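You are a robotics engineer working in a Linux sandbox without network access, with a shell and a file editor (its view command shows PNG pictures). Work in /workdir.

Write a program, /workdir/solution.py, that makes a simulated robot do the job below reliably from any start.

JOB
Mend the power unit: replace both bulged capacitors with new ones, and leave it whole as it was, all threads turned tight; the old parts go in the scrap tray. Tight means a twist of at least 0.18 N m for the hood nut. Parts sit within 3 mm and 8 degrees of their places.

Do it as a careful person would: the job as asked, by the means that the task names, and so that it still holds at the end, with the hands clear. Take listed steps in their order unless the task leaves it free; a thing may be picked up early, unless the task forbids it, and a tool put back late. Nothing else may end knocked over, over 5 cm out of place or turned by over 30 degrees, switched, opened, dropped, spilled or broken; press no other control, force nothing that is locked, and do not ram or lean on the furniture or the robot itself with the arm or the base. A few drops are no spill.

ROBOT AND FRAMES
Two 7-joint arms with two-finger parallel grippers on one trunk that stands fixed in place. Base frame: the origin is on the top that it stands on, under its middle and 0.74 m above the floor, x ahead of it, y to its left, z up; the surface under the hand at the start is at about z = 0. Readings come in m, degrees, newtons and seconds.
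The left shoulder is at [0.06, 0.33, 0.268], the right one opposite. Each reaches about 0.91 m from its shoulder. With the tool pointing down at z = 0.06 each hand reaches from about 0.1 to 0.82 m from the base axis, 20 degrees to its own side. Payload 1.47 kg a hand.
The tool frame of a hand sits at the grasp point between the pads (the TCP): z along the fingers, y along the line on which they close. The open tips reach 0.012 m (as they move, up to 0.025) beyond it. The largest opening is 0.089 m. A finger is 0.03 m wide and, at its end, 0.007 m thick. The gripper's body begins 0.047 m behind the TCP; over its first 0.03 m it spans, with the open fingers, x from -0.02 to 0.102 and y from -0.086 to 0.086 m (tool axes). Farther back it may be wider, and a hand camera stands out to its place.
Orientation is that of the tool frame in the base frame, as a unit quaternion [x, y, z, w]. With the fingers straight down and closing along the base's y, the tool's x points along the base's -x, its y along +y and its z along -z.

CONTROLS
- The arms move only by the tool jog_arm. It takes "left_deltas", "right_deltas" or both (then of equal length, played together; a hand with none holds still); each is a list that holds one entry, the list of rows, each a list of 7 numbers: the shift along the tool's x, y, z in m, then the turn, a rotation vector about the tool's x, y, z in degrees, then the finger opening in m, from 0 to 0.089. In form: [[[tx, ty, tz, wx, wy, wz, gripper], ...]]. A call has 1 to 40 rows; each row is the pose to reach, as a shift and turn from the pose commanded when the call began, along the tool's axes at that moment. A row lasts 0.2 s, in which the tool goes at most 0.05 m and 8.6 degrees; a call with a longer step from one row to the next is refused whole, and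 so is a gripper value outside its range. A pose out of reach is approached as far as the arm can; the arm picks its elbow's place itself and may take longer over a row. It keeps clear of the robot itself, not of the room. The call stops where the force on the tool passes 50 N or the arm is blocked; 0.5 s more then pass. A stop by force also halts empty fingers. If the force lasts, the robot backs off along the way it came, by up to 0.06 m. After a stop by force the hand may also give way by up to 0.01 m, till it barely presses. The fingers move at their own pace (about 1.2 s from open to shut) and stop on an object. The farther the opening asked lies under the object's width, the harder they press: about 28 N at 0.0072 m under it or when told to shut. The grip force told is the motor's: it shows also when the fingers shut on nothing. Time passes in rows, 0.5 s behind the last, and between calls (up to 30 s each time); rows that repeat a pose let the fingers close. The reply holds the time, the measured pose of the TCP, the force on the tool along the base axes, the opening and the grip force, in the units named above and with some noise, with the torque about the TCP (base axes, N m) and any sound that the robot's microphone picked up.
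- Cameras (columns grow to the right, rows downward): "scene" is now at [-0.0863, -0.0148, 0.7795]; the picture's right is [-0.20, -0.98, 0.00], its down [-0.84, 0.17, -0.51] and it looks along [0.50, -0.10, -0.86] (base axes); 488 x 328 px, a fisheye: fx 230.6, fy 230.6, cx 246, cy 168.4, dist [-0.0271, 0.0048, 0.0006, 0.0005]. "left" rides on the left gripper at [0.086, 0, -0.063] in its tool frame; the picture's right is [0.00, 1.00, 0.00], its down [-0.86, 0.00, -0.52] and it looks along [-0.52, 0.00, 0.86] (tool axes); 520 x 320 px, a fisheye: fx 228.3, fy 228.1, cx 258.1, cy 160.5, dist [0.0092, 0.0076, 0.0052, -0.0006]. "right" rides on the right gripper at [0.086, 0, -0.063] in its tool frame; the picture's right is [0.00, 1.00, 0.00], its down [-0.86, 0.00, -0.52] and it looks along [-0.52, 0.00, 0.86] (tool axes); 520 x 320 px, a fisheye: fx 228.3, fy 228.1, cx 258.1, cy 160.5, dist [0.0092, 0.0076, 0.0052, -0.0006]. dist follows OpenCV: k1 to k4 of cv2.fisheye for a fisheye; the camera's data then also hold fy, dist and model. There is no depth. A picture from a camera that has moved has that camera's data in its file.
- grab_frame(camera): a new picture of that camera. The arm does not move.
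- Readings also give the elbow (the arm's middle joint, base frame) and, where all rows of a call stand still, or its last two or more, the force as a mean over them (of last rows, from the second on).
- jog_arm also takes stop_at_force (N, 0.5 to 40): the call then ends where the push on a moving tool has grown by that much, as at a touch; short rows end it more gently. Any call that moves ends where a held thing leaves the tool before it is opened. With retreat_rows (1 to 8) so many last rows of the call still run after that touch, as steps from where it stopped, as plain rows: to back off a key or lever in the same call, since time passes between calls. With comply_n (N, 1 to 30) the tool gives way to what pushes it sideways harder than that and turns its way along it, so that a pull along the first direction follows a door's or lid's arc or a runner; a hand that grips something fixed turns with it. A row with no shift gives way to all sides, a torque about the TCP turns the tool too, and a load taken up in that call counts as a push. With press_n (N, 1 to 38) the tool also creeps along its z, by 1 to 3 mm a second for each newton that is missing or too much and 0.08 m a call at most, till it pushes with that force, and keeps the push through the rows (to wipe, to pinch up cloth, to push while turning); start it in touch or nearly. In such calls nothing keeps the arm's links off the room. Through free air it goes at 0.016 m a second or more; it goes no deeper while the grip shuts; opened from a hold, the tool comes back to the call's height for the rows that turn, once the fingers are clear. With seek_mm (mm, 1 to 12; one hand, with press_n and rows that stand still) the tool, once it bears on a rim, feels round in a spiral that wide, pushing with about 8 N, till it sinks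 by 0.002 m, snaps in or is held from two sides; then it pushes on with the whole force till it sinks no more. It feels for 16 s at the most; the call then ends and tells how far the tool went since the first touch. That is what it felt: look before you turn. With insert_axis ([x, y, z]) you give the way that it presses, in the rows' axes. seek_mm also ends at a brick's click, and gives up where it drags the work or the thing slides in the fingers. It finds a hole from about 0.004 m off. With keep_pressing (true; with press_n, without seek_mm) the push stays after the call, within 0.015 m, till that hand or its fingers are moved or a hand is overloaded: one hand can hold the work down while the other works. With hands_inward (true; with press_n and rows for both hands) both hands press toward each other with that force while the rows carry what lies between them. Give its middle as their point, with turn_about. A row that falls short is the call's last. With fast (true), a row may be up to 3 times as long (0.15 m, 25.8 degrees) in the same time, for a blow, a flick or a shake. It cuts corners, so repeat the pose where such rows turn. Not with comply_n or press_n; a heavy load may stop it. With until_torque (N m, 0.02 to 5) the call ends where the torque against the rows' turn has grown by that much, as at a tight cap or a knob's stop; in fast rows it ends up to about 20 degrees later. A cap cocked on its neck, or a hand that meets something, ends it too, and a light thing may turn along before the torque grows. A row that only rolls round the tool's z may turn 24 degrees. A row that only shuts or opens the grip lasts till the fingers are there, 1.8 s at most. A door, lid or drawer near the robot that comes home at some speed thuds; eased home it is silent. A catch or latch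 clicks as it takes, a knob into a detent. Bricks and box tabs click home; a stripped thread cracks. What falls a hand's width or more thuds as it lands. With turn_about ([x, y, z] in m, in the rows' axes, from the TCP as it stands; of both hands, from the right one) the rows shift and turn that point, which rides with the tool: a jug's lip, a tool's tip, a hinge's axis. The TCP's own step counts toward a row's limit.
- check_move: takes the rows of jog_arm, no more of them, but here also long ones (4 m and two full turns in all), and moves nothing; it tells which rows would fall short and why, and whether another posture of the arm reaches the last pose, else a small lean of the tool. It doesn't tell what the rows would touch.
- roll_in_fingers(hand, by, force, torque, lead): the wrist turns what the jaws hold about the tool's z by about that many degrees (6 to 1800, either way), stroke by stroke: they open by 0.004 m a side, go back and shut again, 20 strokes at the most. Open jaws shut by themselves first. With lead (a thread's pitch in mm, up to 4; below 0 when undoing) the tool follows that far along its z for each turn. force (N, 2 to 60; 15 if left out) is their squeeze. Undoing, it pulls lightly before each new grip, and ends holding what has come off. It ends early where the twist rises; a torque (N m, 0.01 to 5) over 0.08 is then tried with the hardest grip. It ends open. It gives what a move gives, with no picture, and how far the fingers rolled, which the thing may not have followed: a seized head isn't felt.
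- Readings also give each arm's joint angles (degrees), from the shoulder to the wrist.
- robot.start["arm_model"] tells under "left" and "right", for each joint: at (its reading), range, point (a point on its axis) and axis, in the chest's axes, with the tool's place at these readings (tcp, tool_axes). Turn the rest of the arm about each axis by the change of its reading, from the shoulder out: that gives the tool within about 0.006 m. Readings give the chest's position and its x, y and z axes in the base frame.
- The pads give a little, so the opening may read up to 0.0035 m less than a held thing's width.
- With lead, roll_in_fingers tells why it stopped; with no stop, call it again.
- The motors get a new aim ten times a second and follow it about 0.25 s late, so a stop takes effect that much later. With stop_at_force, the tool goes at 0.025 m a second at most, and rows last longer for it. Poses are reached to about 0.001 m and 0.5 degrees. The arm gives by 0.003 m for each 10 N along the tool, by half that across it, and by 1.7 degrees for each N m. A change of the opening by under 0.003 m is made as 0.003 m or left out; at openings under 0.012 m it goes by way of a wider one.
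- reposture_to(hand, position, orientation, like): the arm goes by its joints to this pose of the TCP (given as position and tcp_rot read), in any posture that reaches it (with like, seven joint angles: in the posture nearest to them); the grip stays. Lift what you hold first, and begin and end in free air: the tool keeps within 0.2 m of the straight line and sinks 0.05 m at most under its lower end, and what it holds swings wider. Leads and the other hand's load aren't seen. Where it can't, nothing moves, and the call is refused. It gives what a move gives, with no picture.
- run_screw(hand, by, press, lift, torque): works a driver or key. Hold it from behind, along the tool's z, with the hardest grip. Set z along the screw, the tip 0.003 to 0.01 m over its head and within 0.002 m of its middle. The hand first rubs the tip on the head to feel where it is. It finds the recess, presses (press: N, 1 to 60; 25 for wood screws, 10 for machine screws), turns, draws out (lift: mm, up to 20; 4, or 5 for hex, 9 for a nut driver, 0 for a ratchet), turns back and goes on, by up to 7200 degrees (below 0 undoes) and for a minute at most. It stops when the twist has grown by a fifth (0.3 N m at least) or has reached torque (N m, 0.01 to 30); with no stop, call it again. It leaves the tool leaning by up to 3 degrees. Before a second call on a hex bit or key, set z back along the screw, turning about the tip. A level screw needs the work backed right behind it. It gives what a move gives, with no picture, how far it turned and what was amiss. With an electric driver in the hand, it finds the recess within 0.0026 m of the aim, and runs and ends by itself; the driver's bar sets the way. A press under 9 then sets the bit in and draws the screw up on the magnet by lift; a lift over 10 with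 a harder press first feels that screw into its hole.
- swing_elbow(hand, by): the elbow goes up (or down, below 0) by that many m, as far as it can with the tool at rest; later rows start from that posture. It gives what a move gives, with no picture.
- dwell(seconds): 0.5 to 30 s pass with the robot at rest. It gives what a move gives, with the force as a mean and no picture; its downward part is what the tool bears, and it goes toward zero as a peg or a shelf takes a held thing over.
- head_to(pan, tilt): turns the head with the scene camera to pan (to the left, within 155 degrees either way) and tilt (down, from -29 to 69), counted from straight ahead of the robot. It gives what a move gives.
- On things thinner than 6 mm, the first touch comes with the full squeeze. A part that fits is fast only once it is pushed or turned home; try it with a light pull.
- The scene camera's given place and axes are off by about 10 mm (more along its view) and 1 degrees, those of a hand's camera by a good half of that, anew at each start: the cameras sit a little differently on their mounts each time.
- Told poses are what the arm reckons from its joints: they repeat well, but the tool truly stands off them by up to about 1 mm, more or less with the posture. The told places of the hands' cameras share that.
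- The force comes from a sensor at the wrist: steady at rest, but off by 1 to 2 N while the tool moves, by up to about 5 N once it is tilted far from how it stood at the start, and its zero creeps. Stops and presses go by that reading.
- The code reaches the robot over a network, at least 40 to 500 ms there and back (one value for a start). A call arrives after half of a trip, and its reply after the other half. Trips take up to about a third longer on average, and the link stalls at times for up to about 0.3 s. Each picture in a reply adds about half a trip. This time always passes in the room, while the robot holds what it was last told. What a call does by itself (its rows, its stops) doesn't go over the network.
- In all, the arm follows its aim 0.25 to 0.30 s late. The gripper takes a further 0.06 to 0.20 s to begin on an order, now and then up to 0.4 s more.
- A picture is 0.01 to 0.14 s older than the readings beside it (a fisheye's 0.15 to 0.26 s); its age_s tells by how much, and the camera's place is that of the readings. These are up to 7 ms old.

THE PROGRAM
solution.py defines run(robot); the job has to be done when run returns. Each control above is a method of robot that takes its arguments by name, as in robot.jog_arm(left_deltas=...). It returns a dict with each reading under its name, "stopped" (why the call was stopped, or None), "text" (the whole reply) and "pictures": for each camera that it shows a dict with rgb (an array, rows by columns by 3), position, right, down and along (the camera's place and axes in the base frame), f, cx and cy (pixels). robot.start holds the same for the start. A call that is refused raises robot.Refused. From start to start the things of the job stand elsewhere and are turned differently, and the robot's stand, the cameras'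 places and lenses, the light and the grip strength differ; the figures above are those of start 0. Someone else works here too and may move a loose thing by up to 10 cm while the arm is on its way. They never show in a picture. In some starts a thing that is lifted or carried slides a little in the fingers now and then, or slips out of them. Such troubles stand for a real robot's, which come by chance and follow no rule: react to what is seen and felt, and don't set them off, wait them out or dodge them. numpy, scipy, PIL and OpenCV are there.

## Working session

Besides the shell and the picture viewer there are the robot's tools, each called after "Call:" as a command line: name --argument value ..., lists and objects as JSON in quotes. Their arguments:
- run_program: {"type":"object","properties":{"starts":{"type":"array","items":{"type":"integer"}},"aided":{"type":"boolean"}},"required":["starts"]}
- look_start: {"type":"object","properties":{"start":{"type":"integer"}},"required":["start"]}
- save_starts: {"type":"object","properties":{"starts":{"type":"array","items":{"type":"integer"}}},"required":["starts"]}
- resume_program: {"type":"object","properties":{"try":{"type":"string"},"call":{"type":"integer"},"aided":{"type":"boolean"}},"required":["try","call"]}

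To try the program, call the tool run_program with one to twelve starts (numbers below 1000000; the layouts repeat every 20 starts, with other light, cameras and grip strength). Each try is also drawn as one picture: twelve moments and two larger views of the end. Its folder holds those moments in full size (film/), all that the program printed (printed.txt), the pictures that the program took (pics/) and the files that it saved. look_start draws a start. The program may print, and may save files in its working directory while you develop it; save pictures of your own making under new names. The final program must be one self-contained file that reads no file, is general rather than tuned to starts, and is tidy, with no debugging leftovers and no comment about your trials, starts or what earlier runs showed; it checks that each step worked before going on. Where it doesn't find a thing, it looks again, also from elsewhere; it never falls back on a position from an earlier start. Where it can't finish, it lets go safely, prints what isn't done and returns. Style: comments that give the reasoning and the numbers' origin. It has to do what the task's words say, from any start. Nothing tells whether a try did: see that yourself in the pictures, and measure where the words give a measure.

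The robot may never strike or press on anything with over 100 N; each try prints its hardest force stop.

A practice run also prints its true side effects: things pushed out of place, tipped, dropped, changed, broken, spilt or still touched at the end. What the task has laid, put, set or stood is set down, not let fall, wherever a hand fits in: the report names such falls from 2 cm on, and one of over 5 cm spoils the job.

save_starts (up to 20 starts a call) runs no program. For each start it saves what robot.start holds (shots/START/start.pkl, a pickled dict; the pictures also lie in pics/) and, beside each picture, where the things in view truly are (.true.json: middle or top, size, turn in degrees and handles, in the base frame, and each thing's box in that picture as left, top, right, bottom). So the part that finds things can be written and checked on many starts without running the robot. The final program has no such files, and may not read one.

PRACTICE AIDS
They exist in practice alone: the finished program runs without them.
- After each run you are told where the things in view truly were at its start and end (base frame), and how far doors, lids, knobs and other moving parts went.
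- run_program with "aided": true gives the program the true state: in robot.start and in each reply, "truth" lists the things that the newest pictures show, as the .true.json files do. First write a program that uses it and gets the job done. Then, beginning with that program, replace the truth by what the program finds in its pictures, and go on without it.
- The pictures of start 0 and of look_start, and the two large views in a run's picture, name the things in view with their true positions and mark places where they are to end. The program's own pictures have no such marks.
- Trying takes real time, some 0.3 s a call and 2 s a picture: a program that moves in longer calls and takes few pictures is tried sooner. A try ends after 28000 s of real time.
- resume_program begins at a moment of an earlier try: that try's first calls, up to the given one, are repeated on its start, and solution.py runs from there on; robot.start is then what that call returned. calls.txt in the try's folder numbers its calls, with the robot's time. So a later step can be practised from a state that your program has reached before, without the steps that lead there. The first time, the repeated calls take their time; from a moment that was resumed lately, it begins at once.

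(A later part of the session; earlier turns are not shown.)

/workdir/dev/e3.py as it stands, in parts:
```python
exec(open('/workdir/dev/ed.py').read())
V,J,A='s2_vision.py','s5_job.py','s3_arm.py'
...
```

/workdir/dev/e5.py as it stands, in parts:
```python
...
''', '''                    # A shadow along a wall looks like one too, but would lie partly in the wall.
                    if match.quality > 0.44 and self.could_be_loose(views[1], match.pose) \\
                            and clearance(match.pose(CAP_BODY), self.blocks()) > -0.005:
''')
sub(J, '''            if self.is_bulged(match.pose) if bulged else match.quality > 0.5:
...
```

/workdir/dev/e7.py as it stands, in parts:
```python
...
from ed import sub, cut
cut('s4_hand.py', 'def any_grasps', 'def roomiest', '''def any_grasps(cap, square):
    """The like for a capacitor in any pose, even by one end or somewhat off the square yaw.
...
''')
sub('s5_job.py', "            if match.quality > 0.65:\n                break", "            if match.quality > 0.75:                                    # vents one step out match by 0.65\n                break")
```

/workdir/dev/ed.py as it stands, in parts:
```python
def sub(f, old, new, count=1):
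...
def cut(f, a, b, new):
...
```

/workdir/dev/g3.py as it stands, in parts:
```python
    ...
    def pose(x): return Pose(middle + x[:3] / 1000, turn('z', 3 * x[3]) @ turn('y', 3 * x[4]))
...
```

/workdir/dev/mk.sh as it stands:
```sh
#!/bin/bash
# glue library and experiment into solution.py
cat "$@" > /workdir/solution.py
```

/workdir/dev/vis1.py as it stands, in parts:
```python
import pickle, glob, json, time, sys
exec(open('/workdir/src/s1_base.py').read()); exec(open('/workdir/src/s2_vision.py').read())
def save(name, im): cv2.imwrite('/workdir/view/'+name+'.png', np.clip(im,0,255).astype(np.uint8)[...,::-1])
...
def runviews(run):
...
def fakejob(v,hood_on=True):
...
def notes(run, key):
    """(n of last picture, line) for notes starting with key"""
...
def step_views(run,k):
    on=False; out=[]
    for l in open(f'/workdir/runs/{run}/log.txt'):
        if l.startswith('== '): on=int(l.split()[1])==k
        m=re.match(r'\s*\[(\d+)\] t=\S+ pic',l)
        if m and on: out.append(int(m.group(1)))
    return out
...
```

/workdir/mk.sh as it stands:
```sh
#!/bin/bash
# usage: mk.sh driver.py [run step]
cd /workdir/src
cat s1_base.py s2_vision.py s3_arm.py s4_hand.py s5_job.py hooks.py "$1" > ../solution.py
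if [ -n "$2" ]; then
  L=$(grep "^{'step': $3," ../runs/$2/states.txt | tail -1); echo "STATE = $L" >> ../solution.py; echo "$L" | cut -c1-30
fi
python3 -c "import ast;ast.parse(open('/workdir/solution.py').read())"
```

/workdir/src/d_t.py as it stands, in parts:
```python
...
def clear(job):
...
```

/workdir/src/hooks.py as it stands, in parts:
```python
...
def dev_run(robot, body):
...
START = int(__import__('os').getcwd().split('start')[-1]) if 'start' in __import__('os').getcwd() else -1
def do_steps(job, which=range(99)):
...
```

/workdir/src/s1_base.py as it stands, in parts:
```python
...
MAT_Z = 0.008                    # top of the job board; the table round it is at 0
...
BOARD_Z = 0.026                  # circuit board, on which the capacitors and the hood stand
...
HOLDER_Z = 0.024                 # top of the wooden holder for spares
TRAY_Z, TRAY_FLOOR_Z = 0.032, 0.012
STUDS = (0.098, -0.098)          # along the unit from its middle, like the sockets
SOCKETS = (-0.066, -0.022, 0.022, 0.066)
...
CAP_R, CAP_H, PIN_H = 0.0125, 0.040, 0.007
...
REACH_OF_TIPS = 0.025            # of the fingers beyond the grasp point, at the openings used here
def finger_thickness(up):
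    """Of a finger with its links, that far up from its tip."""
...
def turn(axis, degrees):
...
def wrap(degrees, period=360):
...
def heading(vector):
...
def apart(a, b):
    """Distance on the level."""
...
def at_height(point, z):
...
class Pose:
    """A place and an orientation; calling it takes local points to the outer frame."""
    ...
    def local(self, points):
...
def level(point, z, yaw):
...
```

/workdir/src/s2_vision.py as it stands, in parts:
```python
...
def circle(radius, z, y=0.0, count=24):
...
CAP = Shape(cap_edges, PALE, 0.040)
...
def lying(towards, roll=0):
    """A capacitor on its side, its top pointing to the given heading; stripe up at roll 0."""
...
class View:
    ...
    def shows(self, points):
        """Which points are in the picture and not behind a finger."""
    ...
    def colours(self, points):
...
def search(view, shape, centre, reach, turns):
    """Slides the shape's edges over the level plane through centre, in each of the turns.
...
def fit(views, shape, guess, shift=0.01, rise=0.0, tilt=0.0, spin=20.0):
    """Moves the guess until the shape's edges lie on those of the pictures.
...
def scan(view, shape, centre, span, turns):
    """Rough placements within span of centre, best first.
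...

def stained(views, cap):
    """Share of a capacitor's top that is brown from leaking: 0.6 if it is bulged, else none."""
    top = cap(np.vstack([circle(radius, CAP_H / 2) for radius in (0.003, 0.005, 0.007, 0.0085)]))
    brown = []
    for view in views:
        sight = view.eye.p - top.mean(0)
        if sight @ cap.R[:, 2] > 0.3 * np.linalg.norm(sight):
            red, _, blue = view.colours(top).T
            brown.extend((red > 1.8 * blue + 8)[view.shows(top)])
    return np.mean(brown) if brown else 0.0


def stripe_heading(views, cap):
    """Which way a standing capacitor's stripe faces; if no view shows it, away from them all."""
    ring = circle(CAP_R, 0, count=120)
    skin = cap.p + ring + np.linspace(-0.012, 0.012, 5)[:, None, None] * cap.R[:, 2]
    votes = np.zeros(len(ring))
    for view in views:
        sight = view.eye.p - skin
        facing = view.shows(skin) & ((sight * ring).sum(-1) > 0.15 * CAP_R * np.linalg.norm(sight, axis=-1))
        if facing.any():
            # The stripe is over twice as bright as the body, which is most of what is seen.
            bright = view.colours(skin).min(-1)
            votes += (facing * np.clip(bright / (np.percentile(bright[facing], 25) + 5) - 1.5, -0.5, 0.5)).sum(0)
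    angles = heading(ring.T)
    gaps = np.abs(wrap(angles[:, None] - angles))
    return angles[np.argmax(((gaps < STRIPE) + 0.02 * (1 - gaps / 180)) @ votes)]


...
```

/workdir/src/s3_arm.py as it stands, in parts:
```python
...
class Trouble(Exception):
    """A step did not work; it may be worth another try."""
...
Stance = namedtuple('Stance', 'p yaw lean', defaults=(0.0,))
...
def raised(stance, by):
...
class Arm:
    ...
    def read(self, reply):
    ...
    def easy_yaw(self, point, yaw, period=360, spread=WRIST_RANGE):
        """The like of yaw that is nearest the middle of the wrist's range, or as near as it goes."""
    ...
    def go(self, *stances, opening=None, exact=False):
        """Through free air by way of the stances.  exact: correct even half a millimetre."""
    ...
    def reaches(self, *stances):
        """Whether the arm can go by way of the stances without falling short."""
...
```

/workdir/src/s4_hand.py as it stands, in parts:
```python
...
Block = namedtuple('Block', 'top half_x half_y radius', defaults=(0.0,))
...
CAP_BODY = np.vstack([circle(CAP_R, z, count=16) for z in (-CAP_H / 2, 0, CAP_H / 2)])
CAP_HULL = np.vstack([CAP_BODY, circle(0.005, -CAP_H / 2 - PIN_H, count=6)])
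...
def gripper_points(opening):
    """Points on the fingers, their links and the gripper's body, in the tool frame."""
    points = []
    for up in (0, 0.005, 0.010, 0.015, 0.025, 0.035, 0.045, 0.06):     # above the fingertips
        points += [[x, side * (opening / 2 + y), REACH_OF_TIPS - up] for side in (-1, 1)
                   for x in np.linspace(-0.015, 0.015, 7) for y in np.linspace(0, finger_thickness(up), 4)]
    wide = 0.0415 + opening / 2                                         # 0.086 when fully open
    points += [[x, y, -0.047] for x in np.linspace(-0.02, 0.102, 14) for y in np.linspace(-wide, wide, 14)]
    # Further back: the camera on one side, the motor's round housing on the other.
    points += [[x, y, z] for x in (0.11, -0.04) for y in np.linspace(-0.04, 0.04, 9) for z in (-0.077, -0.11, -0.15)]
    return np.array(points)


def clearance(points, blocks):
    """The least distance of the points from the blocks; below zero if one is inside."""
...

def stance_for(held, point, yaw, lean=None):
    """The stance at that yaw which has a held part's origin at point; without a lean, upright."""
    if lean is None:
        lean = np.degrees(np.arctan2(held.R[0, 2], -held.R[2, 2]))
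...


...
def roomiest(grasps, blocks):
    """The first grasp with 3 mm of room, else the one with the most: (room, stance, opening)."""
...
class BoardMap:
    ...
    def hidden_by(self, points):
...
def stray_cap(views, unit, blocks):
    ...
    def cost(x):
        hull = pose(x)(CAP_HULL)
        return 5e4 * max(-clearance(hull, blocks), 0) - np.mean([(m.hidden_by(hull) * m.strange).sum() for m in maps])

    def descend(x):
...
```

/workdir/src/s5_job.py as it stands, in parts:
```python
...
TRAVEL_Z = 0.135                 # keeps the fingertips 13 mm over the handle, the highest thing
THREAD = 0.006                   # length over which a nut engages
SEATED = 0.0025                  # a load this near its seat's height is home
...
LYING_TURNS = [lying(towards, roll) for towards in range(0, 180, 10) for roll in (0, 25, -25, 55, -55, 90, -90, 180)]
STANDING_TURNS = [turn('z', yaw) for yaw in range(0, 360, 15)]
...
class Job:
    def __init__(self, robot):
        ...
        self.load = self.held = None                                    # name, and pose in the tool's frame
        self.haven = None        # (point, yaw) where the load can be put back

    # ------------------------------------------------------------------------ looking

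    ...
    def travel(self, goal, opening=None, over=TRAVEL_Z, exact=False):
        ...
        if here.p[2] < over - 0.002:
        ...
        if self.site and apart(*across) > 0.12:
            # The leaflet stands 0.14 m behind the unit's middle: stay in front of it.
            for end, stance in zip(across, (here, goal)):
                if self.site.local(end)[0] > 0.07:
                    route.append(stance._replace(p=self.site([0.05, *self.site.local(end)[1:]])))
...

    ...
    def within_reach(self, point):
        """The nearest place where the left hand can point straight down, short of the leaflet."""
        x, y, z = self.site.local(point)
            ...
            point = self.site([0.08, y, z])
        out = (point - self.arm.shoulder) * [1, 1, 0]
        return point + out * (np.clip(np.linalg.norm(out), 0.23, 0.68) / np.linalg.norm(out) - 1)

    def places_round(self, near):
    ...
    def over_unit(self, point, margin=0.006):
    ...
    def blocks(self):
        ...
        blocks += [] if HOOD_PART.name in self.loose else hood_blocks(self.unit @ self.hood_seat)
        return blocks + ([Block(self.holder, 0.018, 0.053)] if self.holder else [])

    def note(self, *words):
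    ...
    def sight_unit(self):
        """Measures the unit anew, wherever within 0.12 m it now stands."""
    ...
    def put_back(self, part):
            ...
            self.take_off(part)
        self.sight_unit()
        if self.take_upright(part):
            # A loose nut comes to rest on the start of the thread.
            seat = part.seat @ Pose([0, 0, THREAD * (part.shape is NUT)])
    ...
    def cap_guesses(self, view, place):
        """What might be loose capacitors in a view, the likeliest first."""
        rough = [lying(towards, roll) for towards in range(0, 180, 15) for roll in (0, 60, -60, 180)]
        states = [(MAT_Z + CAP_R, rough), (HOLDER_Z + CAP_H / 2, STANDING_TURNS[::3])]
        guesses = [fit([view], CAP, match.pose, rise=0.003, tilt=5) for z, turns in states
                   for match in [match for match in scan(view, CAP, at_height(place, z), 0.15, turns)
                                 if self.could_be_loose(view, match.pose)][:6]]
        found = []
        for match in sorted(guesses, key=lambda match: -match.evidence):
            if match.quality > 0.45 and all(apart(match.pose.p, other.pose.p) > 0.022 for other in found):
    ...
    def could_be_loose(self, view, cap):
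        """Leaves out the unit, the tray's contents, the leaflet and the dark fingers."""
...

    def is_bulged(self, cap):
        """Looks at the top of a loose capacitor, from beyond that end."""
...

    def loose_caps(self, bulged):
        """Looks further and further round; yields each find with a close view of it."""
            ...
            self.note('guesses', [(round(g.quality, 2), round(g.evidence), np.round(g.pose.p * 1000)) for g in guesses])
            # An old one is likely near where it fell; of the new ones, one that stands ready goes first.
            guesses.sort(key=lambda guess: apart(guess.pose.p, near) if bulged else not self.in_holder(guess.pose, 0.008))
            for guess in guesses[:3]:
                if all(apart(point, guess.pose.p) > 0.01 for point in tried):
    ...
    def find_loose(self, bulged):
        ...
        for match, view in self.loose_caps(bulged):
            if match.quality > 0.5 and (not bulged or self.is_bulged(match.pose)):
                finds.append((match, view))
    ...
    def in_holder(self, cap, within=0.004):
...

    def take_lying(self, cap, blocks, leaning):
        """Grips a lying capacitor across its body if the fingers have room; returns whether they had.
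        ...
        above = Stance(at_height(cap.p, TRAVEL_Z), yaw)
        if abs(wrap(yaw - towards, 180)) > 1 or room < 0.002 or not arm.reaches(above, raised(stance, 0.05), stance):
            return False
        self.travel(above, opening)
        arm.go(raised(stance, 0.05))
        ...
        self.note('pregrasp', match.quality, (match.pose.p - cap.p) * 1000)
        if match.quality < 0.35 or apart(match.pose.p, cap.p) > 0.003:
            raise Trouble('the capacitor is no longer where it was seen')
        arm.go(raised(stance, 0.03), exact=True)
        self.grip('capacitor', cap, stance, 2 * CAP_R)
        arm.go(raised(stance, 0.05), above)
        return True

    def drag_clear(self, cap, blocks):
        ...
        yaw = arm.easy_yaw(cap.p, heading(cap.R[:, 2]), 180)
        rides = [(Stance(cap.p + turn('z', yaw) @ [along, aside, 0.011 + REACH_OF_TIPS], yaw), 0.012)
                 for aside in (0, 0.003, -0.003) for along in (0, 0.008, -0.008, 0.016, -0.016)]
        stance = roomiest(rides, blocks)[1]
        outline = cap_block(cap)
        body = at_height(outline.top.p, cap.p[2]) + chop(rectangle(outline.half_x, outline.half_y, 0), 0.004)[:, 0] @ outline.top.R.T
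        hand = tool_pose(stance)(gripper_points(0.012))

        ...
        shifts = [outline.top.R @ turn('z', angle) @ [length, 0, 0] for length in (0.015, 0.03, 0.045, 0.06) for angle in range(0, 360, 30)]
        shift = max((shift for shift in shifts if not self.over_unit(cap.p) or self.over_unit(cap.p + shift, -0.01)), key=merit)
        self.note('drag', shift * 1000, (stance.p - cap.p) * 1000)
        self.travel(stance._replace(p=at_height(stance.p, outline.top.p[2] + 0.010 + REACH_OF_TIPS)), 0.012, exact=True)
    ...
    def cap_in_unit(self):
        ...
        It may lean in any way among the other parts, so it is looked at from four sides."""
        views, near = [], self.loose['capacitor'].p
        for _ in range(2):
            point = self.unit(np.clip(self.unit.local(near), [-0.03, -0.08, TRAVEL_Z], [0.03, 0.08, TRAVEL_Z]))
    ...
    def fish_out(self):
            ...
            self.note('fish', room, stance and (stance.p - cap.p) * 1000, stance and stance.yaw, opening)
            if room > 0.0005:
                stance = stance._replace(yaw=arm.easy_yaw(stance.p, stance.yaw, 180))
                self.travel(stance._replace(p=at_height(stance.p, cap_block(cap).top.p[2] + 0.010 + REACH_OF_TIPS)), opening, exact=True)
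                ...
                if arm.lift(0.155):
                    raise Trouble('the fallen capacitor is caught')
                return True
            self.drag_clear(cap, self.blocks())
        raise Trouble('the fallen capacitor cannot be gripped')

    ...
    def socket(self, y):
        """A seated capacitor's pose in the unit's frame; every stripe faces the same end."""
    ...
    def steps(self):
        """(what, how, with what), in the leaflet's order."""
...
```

```bash
cd /workdir; cat > dev/g6.py <<'E'
exec(open('/workdir/dev/vis1.py').read())
run='023_start102'; V=runviews(run); p=np.array([0.439,-0.197,0.0205])
v=V[452]; j=fakejob(v,False); j.tray=level([0.325,-0.244],TRAY_Z,-7); place=v.unit([-0.02,-0.3,0.024])
rng=np.random.default_rng(0)
rough=[lying(t,r) for t in range(0,180,15) for r in (0,60,-60,180)]
for k in range(6):
    pl=place+rng.normal(0,0.004,3)*(k>0)
    ms=[m for m in scan(v,CAP,at_height(pl,MAT_Z+CAP_R),0.15,rough) if j.could_be_loose(v,m.pose)][:6]
    for m in ms:
        if apart(m.pose.p,p)<0.02:
            f=fit([v],CAP,m.pose,rise=0.003,tilt=5); t=time.time()
            h=heading(m.pose.R[:,2]); 
            g=fit([v],CAP,search(v,CAP,m.pose.p,0.008,LYING_TURNS)[0].pose,rise=0.003,tilt=5)
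            print(k,round(m.quality,2),m.pose.p*1000,round(h),round(heading(m.pose.R[2])),'->',round(f.quality,2),round(f.evidence),'|',round(g.quality,2),round(g.evidence),round(time.time()-t,2))
E
python3 dev/g6.py
```

```text
0 0.56 [ 438.4  -200.09   20.5 ] 165 -180 -> 0.31 -12 | 0.67 39 0.19
1 0.54 [ 437.8  -200.22   20.5 ] 165 -180 -> 0.26 -19 | 0.67 39 0.18
2 0.64 [ 440.3  -199.08   20.5 ] 165 60 -> 0.79 57 | 0.73 30 0.19
3 0.51 [ 438.77 -200.39   20.5 ] 165 -180 -> 0.31 -12 | 0.67 39 0.18
4 0.57 [ 442.04 -201.47   20.5 ] 165 -180 -> 0.52 16 | 0.67 39 0.18
4 0.53 [ 439.2  -200.63   20.5 ] 165 -180 -> 0.38 -2 | 0.67 39 0.17
5 0.51 [ 438.15 -200.15   20.5 ] 165 -180 -> 0.33 -9 | 0.67 39 0.18
```

```bash
cd /workdir; cp -r src src_bak5; cat dev/ed.py; cat src/s3_arm.py
```

```text
def sub(f, old, new, count=1):
    p='/workdir/src/'+f; s=open(p).read()
    assert s.count(old)>=1, ('missing', old[:60])
    assert count!=1 or s.count(old)==1, ('ambiguous', old[:60])
    open(p,'w').write(s.replace(old,new))
def cut(f, a, b, new):
    p='/workdir/src/'+f; s=open(p).read()
    assert s.count(a)==1, ('start', s.count(a), a[:60])
    i=s.index(a); j=s.index(b,i+1) if b else len(s)
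    open(p,'w').write(s[:i]+new+s[j:])
# ---------------------------------------------------------------------------- moving

class Trouble(Exception):
    """A step did not work; it may be worth another try."""


class Dropped(Trouble):
    """What the fingers held is no longer between them."""


class Moved(Trouble):
    """The unit is not where it was."""


# Where the tool is: at yaw 0 the camera is on the robot's side; a positive lean tips the
# camera's side up.  The yaw is never wrapped, for the wrist cannot turn all the way round.
Stance = namedtuple('Stance', 'p yaw lean', defaults=(0.0,))
WRIST_RANGE = 150.0              # of the last joint's 175: nearer its end the elbow swings away


def tool_pose(stance):
    return Pose(stance.p, turn('z', stance.yaw) @ turn('y', stance.lean) @ np.diag([-1.0, 1.0, -1.0]))


def raised(stance, by):
    return stance._replace(p=stance.p + [0, 0, by])


def between(a, b, share):
    return Stance(*(u + share * (v - u) for u, v in zip(a, b)))


class Arm:
    """One arm, moved along straight lines between stances."""

    def __init__(self, robot, side):
        self.robot, self.side = robot, side
        self.shoulder = np.array([0.06, 0.33 if side == 'left' else -0.33, 0.268])
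        self.read(robot.start)
        # Yaws are counted so that the wrist is in the middle with the camera away from the shoulder.
        self.aim = self.measured(self.joints[6] + heading(self.pose.p - self.shoulder) + 180)._replace(lean=0.0)
        self.opening = min(self.width, 0.089)
        self.holding = None      # width of the thing in the fingers

    def read(self, reply):
        def reading(name):
            return np.array(reply[f'{self.side}_{name}'], float)

        self.pose = Pose(reading('position'), Rotation.from_quat(reading('tcp_rot')).as_matrix())
        self.force, self.torque = reading('contact_force'), reading('wrist_torque')
        self.width, self.joints = float(reading('gripper_width')), reading('joint angles')
        self.text = reply['text']

    def measured(self, near_yaw):
        R = self.pose.R
        yaw = near_yaw + wrap(heading(R[:, 1]) - 90 - near_yaw)
        return Stance(self.pose.p, yaw, np.degrees(np.arctan2(R[2, 0], -R[2, 2])))

    def middle_yaw(self, point):
        """The yaw at which the left wrist would be in the middle of its range above point."""
        swing = wrap(heading(point - self.shoulder) - heading(self.aim.p - self.shoulder))
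        return self.aim.yaw - self.joints[6] + swing

    def easy_yaw(self, point, yaw, period=360, spread=WRIST_RANGE):
        """The like of yaw that is nearest the middle of the wrist's range, or as near as it goes."""
        middle = self.middle_yaw(point)
        return middle + np.clip(wrap(yaw - middle, period), -spread, spread)

    def deltas(self, rows):
        """jog_arm's argument for (stance, opening) rows."""
        start, table = tool_pose(self.aim), []
        for stance, opening in rows:
            step = start.inverse() @ tool_pose(stance)
            spin = Rotation.from_matrix(step.R).as_rotvec(degrees=True)
            if stance.lean == self.aim.lean == 0:                       # a plain roll may pass 180
                spin = [0, 0, self.aim.yaw - stance.yaw]
            table.append([float(value) for value in (*step.p, *spin, opening)])
        return {f'{self.side}_deltas': [table]}

    def line(self, start, goal, opening, stride=0.045):
        """Rows from start to goal, each within jog_arm's limits."""
        length, yaw, lean = np.linalg.norm(goal.p - start.p), goal.yaw - start.yaw, goal.lean - start.lean
        rolls = start.lean == goal.lean == 0 and length < 1e-5 * abs(yaw)
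        twist = 23.9 if rolls else 8.4
        count = int(np.ceil(max(length / stride, np.hypot(yaw, lean) / twist, 1) - 1e-9))
        return [(between(start, goal, k / count), opening) for k in range(1, count)] + [(goal, opening)]

    def play(self, rows, **options):
        """Runs the rows; returns whether they were stopped on the way."""
        while rows:
            # A turn with a lean is written as one rotation vector, so it has to stay under 180.
            count = next((k for k, (stance, _) in enumerate(rows[:40]) if k and (stance.lean or self.aim.lean)
                          and abs(stance.yaw - self.aim.yaw) + abs(stance.lean - self.aim.lean) > 170), 40)
            batch, rows = rows[:count], rows[count:]
            reply = self.robot.jog_arm(**self.deltas(batch), **options)
            self.read(reply)
            if reply['stopped']:
                path = [(self.aim, self.opening)] + batch
                passed = [(between(a, b, share), opening) for (a, _), (b, opening) in zip(path, path[1:])
                          for share in np.linspace(0, 1, 21)]
                self.aim, self.opening = min(passed, key=lambda row: np.hypot(*self.error(row[0]) * [1000, 1]))
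            else:
                self.aim, self.opening = batch[-1]
            if self.holding and self.opening == 0 and self.width < self.holding - 0.006:
                self.holding = None
                raise Dropped('the part slipped out of the fingers')
            if reply['stopped']:
                return True
        return False

    def error(self, stance):
        """How far the tool is from the stance: (m, degrees)."""
        spin = Rotation.from_matrix(self.pose.R.T @ tool_pose(stance).R).magnitude()
        return np.array([np.linalg.norm(self.pose.p - stance.p), np.degrees(spin)])

    def go(self, *stances, opening=None, exact=False):
        """Through free air by way of the stances.  exact: correct even half a millimetre."""
        opening = self.opening if opening is None else opening
        goal, rows = stances[-1], []
        for start, end in zip((self.aim,) + stances, stances):
            rows += self.line(start, end, opening, 0.03 if self.holding else 0.045)
        if self.play(rows + rows[-1:]):                                 # the last row twice, to come to rest
            raise Trouble('the hand was stopped on its way')
        distance, angle = self.error(goal)
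        if distance > 0.0015 or angle > 0.8:
            self.aim = self.measured(goal.yaw)
            if distance > 0.012 or angle > 5:
                raise Trouble('the hand fell short of its goal')
        elif exact and distance > 0.0005:
            # The joints' play adds to a short move, so only part of the error is made up.
            self.aim = goal._replace(p=goal.p + 0.6 * (self.pose.p - goal.p))
        else:
            return
        self.play(self.line(self.aim, goal, opening) + [(goal, opening)])

    def feel(self, goal, force, stride=0.005):
        """Slowly to the goal; returns whether a push of that force ended the move first."""
        return self.play(self.line(self.aim, goal, self.opening, stride), stop_at_force=force)

    def descend(self, goal, exact=False):
        """Down to where the way should be free, slowly enough to stop if it is not."""
        if self.feel(goal, 8):
            raise Trouble('something is in the way')
        if exact:
            self.go(goal, exact=True)

    def lift(self, z):
        """Straight up; returns whether the load is caught.  A pull of 13 N would tip the unit."""
        goal = self.aim._replace(p=at_height(self.aim.p, z))
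        caught = self.feel(goal, 10 + np.clip(self.force[2], 0, 20))    # a push that is left eases first
        if not caught and self.error(goal)[0] > 0.0015:
            self.go(goal)
        return caught

    def press(self, force, seconds, **options):
        """Pushes along the tool with a steady force."""
        self.play([(self.aim, self.opening)] * round(seconds / 0.2), press_n=force, **options)
        self.aim = self.measured(self.aim.yaw)._replace(lean=self.aim.lean)

    def fingers(self, opening):
        self.holding = None
        self.play([(self.aim, opening)])

    def straighten(self):
        """Puts the elbow back on top, the tool ending where it is; it may stray by some cm."""
        swing = heading(self.aim.p - self.shoulder)
        orientation = Rotation.from_matrix(tool_pose(self.aim).R).as_quat().tolist()
        joints = [-float(swing), 0, 0, 135, 0, 55, float(wrap(self.aim.yaw - swing - 180))]
        try:
            self.read(self.robot.reposture_to(hand=self.side, position=self.aim.p.tolist(), orientation=orientation, like=joints))
        except self.robot.Refused:
            print('the elbow stays as it is')

    def reaches(self, *stances):
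        """Whether the arm can go by way of the stances without falling short."""
        rows = [(between(start, end, share), self.opening)
                for start, end in zip((self.aim,) + stances, stances) for share in (0.25, 0.5, 0.75, 1)]
        return 'every row is in reach' in self.robot.check_move(**self.deltas(rows))['text']
```

```bash
cd /workdir; cat > dev/e8.py <<'E'
exec(open('/workdir/dev/ed.py').read())
# whole cross-section of the hand
sub('s4_hand.py','''    """Points on the fingers, their links and the gripper's body, in the tool frame."""''',
'''    """Points on the fingers, between them and on the gripper's body, in the tool frame."""''')
sub('s4_hand.py','''        points += [[x, side * (opening / 2 + y), REACH_OF_TIPS - up] for side in (-1, 1)
                   for x in np.linspace(-0.015, 0.015, 7) for y in np.linspace(0, finger_thickness(up), 4)]
''','''        points += [[x, y, REACH_OF_TIPS - up] for x in np.linspace(-0.015, 0.015, 7)
                   for y in np.linspace(-1, 1, 15) * (opening / 2 + finger_thickness(up))]
''')
sub('s4_hand.py','''        hull = pose(x)(CAP_HULL)
        return 5e4 * max(-clearance(hull, blocks), 0) - np.mean([(m.hidden_by(hull) * m.strange).sum() for m in maps])
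''','''        # It tends to lie low, and the parts' blocks are up to 3 mm too generous.
        hull = pose(x)(CAP_HULL)
        overlap = max(BOARD_Z - hull[:, 2].min(), -0.003 - clearance(hull, blocks[1:]), 0)
        height = hull[:, 2].mean() - BOARD_Z - CAP_R
        return 5e4 * overlap + 3e3 * height - np.mean([(m.hidden_by(hull) * m.strange).sum() for m in maps])
''')
cut('s2_vision.py','def stained(views, cap):','def stripe_heading','''def brown_share(views, points, normals):
    """Of those points of a surface that face an eye."""
    brown = []
    for view in views:
        sight = view.eye.p - points
        facing = (sight * normals).sum(1) > 0.4 * np.linalg.norm(sight, axis=1)
        red, _, blue = view.colours(points).T
        brown.extend((red > 1.8 * blue + 8)[facing & view.shows(points)])
    return np.mean(brown) if brown else 0.0


def stained(views, cap):
    """Share of a capacitor's top that is brown from leaking: 0.6 if it is bulged, else none."""
    top = np.vstack([circle(radius, CAP_H / 2) for radius in (0.003, 0.005, 0.007, 0.0085)])
    return brown_share(views, cap(top), cap.R[:, 2])


def streaked(views, cap):
    """The like for all of it, whichever end is its top: 0.12 to 0.36 if bulged, else under 0.03."""
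    side = np.vstack([circle(CAP_R, z) for z in np.linspace(-0.018, 0.018, 13)])
    ends = np.vstack([circle(radius, end * CAP_H / 2) for radius in (0.004, 0.008) for end in (-1, 1)])
    normals = np.vstack([side * [1, 1, 0] / CAP_R, np.sign(ends * [0, 0, 1])])
    return brown_share(views, cap(np.vstack([side, ends])), normals @ cap.R.T)


''')
J='s5_job.py'
cut(J,'    def is_bulged(self, cap):','    def loose_caps','')
sub(J,'''        guesses = [fit([view], CAP, match.pose, rise=0.003, tilt=5) for z, turns in states
                   for match in [match for match in scan(view, CAP, at_height(place, z), 0.15, turns)
                                 if self.could_be_loose(view, match.pose)][:6]]
        found = []
''','''        guesses, found = [], []
        for z, rough, fine in states:
            poses = [match.pose for match in scan(view, CAP, at_height(place, z), 0.15, rough) if self.could_be_loose(view, match.pose)][:6]
            poses += [search(view, CAP, pose.p, 0.008, fine)[0].pose for pose in poses]
            guesses += [fit([view], CAP, pose, rise=0.003, tilt=5) for pose in poses]
''')
sub(J,'''        rough = [lying(towards, roll) for towards in range(0, 180, 15) for roll in (0, 60, -60, 180)]
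        states = [(MAT_Z + CAP_R, rough), (HOLDER_Z + CAP_H / 2, STANDING_TURNS[::3])]
''','''        states = [(MAT_Z + CAP_R, [lying(towards, roll) for towards in range(0, 180, 15) for roll in (0, 60, -60, 180)], LYING_TURNS),
                  (HOLDER_Z + CAP_H / 2, STANDING_TURNS[::3], STANDING_TURNS)]
''')
sub(J,'''            # An old one is likely near where it fell; of the new ones, one that stands ready goes first.
            guesses.sort(key=lambda guess: apart(guess.pose.p, near) if bulged else not self.in_holder(guess.pose, 0.008))
''','''            # Of the new ones, one that stands ready goes first.
            guesses.sort(key=lambda guess: streaked([view], guess.pose) < 0.05 if bulged else not self.in_holder(guess.pose, 0.008))
''')
sub(J,'''                    if match.quality > 0.44 and self.could_be_loose(views[1], match.pose) \\
                            and clearance(match.pose(CAP_BODY), self.blocks()) > -0.005:
''','''                    brown = streaked(views, match.pose)
                    self.note('brown', brown)
                    if match.quality > 0.44 and brown < 0.5 and (brown > 0.07) == bulged and self.could_be_loose(views[1], match.pose) \\
                            and clearance(match.pose(CAP_BODY), self.blocks()) > -0.005:
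''')
sub(J,"if match.quality > 0.5 and (not bulged or self.is_bulged(match.pose)):","if match.quality > 0.5:")
sub(J,'''        self.haven = None        # (point, yaw) where the load can be put back
''','''        self.haven = None        # (point, yaw) where the load can be put back
        self.moves = []          # (place, move) of what has been tried on a loose capacitor
''')
sub(J,'''    def take_lying(self, cap, blocks, leaning):''','''    def untried(self, cap, move):
        """Notes a move; False if it was made before on a capacitor in that place, so in vain."""
        if any(move == earlier and apart(cap.p, place) < 0.006 for place, earlier in self.moves):
            return False
        self.moves.append((cap.p, move))
        return True

    def take_lying(self, cap, blocks, leaning):''')
sub(J,'''        if abs(wrap(yaw - towards, 180)) > 1 or room < 0.002 or not arm.reaches(above, raised(stance, 0.05), stance):
            return False
''','''        if abs(wrap(yaw - towards, 180)) > 1 or room < 0.002 or not arm.reaches(above, raised(stance, 0.05), stance) \\
                or not self.untried(cap, ('grip', leaning)):
            return False
''')
sub(J,"if match.quality < 0.35 or apart(match.pose.p, cap.p) > 0.003:\n            raise Trouble('the capacitor is no longer","if match.quality < 0.15 or apart(match.pose.p, cap.p) > 0.003:  # it is in the hand's shade\n            raise Trouble('the capacitor is no longer")
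sub(J,'''        arm.go(raised(stance, 0.05), above)
        return True
''','''        self.moves.clear()
        arm.go(raised(stance, 0.05), above)
        return True
''')
sub(J,'''        shift = max((shift for shift in shifts if not self.over_unit(cap.p) or self.over_unit(cap.p + shift, -0.01)), key=merit)
''','''        shifts = sorted((shift for shift in shifts if not self.over_unit(cap.p) or self.over_unit(cap.p + shift, -0.01)), key=merit, reverse=True)
        shift = next((shift for shift in shifts if self.untried(cap, ('drag', heading(shift) // 60))), shifts[0])
''')
sub(J,'''            if room > 0.0005:
''','''            if room > 0.0005 and self.untried(cap, ('grip', False)):
''')
sub(J,'''                    raise Trouble('the fallen capacitor is caught')
                return True
''','''                    raise Trouble('the fallen capacitor is caught')
                self.moves.clear()
                return True
''')
sub(J,'''        views, near = [], self.loose['capacitor'].p
''','''        self.sight_unit()
        views, near = [], self.loose['capacitor'].p
''')
sub(J,'''        return blocks + ([Block(self.holder, 0.018, 0.053)] if self.holder else [])
''','''        blocks += [Block(self.holder, 0.018, 0.053)] if self.holder else []
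        return blocks + [Block(self.site @ Pose([LEAFLET_X + 0.1, 0, 0.28]), 0.1, 0.25)]
''')
sub(J,'''THREAD = 0.006 ''','''LEAFLET_X = 0.14                 # the leaflet stands this far behind the unit's middle
THREAD = 0.006 ''')
sub(J,'''            # The leaflet stands 0.14 m behind the unit's middle: stay in front of it.
''','''            # A turning hand needs 0.07 m of room in front of the leaflet.
''')
sub(J,"if self.site.local(end)[0] > 0.07:","if self.site.local(end)[0] > LEAFLET_X - 0.07:")
sub(J,'''        """The nearest place where the left hand can point straight down, short of the leaflet."""''','''        """The nearest place where the left hand can point down, clear of leaflet and right arm."""''')
sub(J,'''        out = (point - self.arm.shoulder) * [1, 1, 0]
        return point + out * (np.clip(np.linalg.norm(out), 0.23, 0.68) / np.linalg.norm(out) - 1)
''','''        for shoulder, least, most in ((SHOULDERS['right'], 0.18, np.inf), (SHOULDERS['left'], 0.23, 0.68)):
            out = (point - shoulder) * [1, 1, 0]
            point = point + out * (np.clip(np.linalg.norm(out), least, most) / np.linalg.norm(out) - 1)
        return point
''')
sub('s3_arm.py','''        self.shoulder = np.array([0.06, 0.33 if side == 'left' else -0.33, 0.268])
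''','''        self.shoulder = SHOULDERS[side]
''')
sub('s3_arm.py','''WRIST_RANGE = 150.0 ''','''SHOULDERS = {'left': np.array([0.06, 0.33, 0.268]), 'right': np.array([0.06, -0.33, 0.268])}
WRIST_RANGE = 150.0 ''')
E
python3 dev/e8.py; grep -n "LEAFLET_X\|0\.13\b" src/s5_job.py; cat > dev/g7.py <<'E'
exec(open('/workdir/dev/vis1.py').read())
run='023_start102'; V=runviews(run); v=V[452]; j=fakejob(v,False); j.tray=level([0.325,-0.244],TRAY_Z,-7)
t=time.time(); print([(round(g.quality,2),np.round(g.pose.p*1000),round(streaked([v],g.pose),2)) for g in j.cap_guesses(v,v.unit([-0.02,-0.3,0.024]))],time.time()-t)
for s in range(100,112):
    run=f'023_start{s}'; V=runviews(run); ns=step_views(run,6)[1:3]; vs=[V[n] for n in ns]; j=fakejob(vs[0],False)
    print(s,[round(stained(vs,j.unit@j.socket(y)),2) for y in SOCKETS], notes(run,'* stains')[0][1], end=' ')
    n,l=notes(run,'* old')[0]; print([round(stained([V[n]],j.unit@j.socket(y)),2) for y in (-0.022,)],l)
E
python3 dev/g7.py | sed 's/np.float64//g'
```

```text
17:LEAFLET_X = 0.14                 # the leaflet stands this far behind the unit's middle
66:                if self.site.local(end)[0] > LEAFLET_X - 0.07:
175:        return blocks + [Block(self.site @ Pose([LEAFLET_X + 0.1, 0, 0.28]), 0.1, 0.25)]
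218:        for rise in (0.13, 0.17, 0.13):
650:        return not self.over_unit(cap.p) and not in_tray and -sight[0] < 0.72 * sight[2] and self.site.local(cap.p)[0] < 0.13
[((0.91), array([ 371., -142.,   20.]), (0.0)), ((0.67), array([ 443., -193.,   21.]), (0.1)), ((0.49), array([ 310., -161.,   19.]), (0.78))] 2.712939977645874Traceback (most recent call last):
  File "/workdir/dev/g7.py", line 5, in <module>
    run=f'023_start{s}'; V=runviews(run); ns=step_views(run,6)[1:3]; vs=[V[n] for n in ns]; j=fakejob(vs[0],False)
                                             ~~~~~~~~~~^^^^^^^
  File "<string>", line 58, in step_views
ValueError: invalid literal for int() with base 10: 'DROP'
```

View /workdir/start0/pics/000_scene.png

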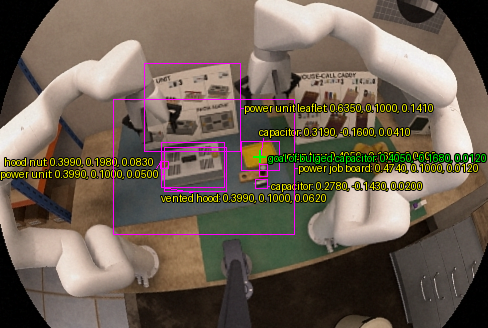

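```bash
cd /workdir; cat > dev/e9.py <<'E'
exec(open('/workdir/dev/ed.py').read())
J='s5_job.py'
sub(J,"return blocks + [Block(self.site @ Pose([LEAFLET_X + 0.1, 0, 0.28]), 0.1, 0.25)]","return blocks + leaflet_blocks(self.site)")
sub(J,"LEAFLET_X = 0.14                 # the leaflet stands this far behind the unit's middle\n","")
sub('s1_base.py',"STUDS = (0.098, -0.098) ","LEAFLET_X = 0.14                 # the leaflet's foot is this far behind the unit's middle\nSTUDS = (0.098, -0.098) ")
sub('s4_hand.py','''def stance_for(held''','''def leaflet_blocks(site):
    """It leans back by 34 degrees: three steps."""
    return [Block(site @ Pose([LEAFLET_X + back + 0.1, 0, top]), 0.1, 0.2) for back, top in ((0, 0.07), (0.045, 0.14), (0.09, 0.28))]


def stance_for(held''')
sub(J,'''        rides = [(Stance(cap.p + turn('z', yaw) @ [along, aside, 0.011 + REACH_OF_TIPS], yaw), 0.012)
                 for aside in (0, 0.003, -0.003) for along in (0, 0.008, -0.008, 0.016, -0.016)]
        stance = roomiest(rides, blocks)[1]
''','''        rides = [(Stance(cap.p + turn('z', yaw) @ [along, aside, 0.011 + REACH_OF_TIPS], yaw), 0.012)
                 for aside in (0, 0.003, -0.003) for along in (0, 0.008, -0.008, 0.016, -0.016)]
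        room, stance, _ = roomiest(rides, blocks)
        if room < 0:                                                    # then crosswise, by friction alone
            stance = roomiest(rides + [(rides[0][0]._replace(yaw=arm.easy_yaw(cap.p, yaw + 90, 180)), 0.012)], blocks)[1]
''')
sub(J,"self.site.local(cap.p)[0] < 0.13","self.site.local(cap.p)[0] < LEAFLET_X - 0.01")
E
python3 dev/e9.py; sed -i "s/on=int(l.split()\[1\])==k/on=l.split()[1]==str(k)/" dev/vis1.py; python3 dev/g7.py | sed 's/np.float64//g'
```

```text
[((0.91), array([ 371., -142.,   20.]), (0.0)), ((0.67), array([ 443., -193.,   21.]), (0.1)), ((0.49), array([ 310., -161.,   19.]), (0.78))] 2.6655778884887695
100 [(0.0), (0.63), (0.0), (0.64)] * stains {-0.066: 0, -0.022: 0.63, 0.022: 0, 0.066: 0.64} [(0.64)] * old 0.49 0.64
101 [(0.0), (0.59), (0.0), (0.59)] * stains {-0.066: 0, -0.022: 0.59, 0.022: 0, 0.066: 0.59} [(0.6)] * old 0.48 0.60
102 [(0.0), (0.63), (0.0), (0.62)] * stains {-0.066: 0, -0.022: 0.63, 0.022: 0, 0.066: 0.62} [(0.64)] * old 0.47 0.64
103 [(0.0), (0.64), (0.0), (0.64)] * stains {-0.066: 0, -0.022: 0.64, 0.022: 0, 0.066: 0.64} [(0.61)] * old 0.44 0.61
104 [(0.0), (0.65), (0.0), (0.65)] * stains {-0.066: 0, -0.022: 0.65, 0.022: 0, 0.066: 0.65} [(0.65)] * old 0.46 0.65
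105 [(0.0), (0.62), (0.0), (0.63)] * stains {-0.066: 0, -0.022: 0.62, 0.022: 0, 0.066: 0.63} [(0.58)] * old 0.39 0.58
106 [(0.0), (0.59), (0.0), (0.61)] * stains {-0.066: 0, -0.022: 0.59, 0.022: 0, 0.066: 0.61} [(0.58)] * old 0.40 0.58
107 [(0.0), (0.61), (0.0), (0.61)] * stains {-0.066: 0, -0.022: 0.61, 0.022: 0, 0.066: 0.61} [(0.64)] * old 0.49 0.64
108 [(0.0), (0.7), (0.0), (0.7)] * stains {-0.066: 0, -0.022: 0.70, 0.022: 0, 0.066: 0.70} [(0.73)] * old 0.21 0.73
109 [(0.0), (0.64), (0.0), (0.65)] * stains {-0.066: 0, -0.022: 0.64, 0.022: 0, 0.066: 0.65} [(0.65)] * old 0.45 0.65
110 [(0.0), (0.65), (0.0), (0.64)] * stains {-0.066: 0, -0.022: 0.65, 0.022: 0, 0.066: 0.64} [(0.64)] * old 0.53 0.64
111 [(0.0), (0.65), (0.0), (0.68)] * stains {-0.066: 0, -0.022: 0.65, 0.022: 0, 0.066: 0.68} [(0.68)] * old 0.46 0.68
```

```bash
cd /workdir; cat > src/d_fault.py <<'E'
CAP_T, TRIES = 2000, 4
def body(job):
    rng = np.random.default_rng(START + 7)
    w = np.array([1, 1, 1, 1, 0.5, 0.5, 3, 3, 1, 1, 1, 1.0])
    targets = set(rng.choice([2, 3, 4, 5, 7, 8, 9, 10, 11, 12, 13, 14], 3, replace=False, p=w / w.sum()).tolist())
    print('* targets', targets)
    arm, play, now = job.arm, job.arm.play, [0]
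    def faulty(rows, **options):
        far = np.linalg.norm(rows[-1][0].p - arm.aim.p) > 0.03
        if now[0] in targets and job.load and arm.holding and far and not options and len(rows) < 33 and rng.random() < 0.4:
            targets.discard(now[0]); k = int(rng.integers(0, len(rows)))
            print('== DROP', job.load, np.round(job.unit.local(rows[k][0].p) * 1000))
            rows = rows + rows[-1:] * 7
            rows = [(s, arm.holding + 0.012 if k <= i < k + 3 else o) for i, (s, o) in enumerate(rows)]
        return play(rows, **options)
    arm.play = faulty
    for k in range(99):
        if k < len(job.steps()):
            now[0] = k; do_steps(job, [k])
def run(robot): dev_run(robot, body)
E
./mk.sh d_fault.py
```

```text
(no output)
```

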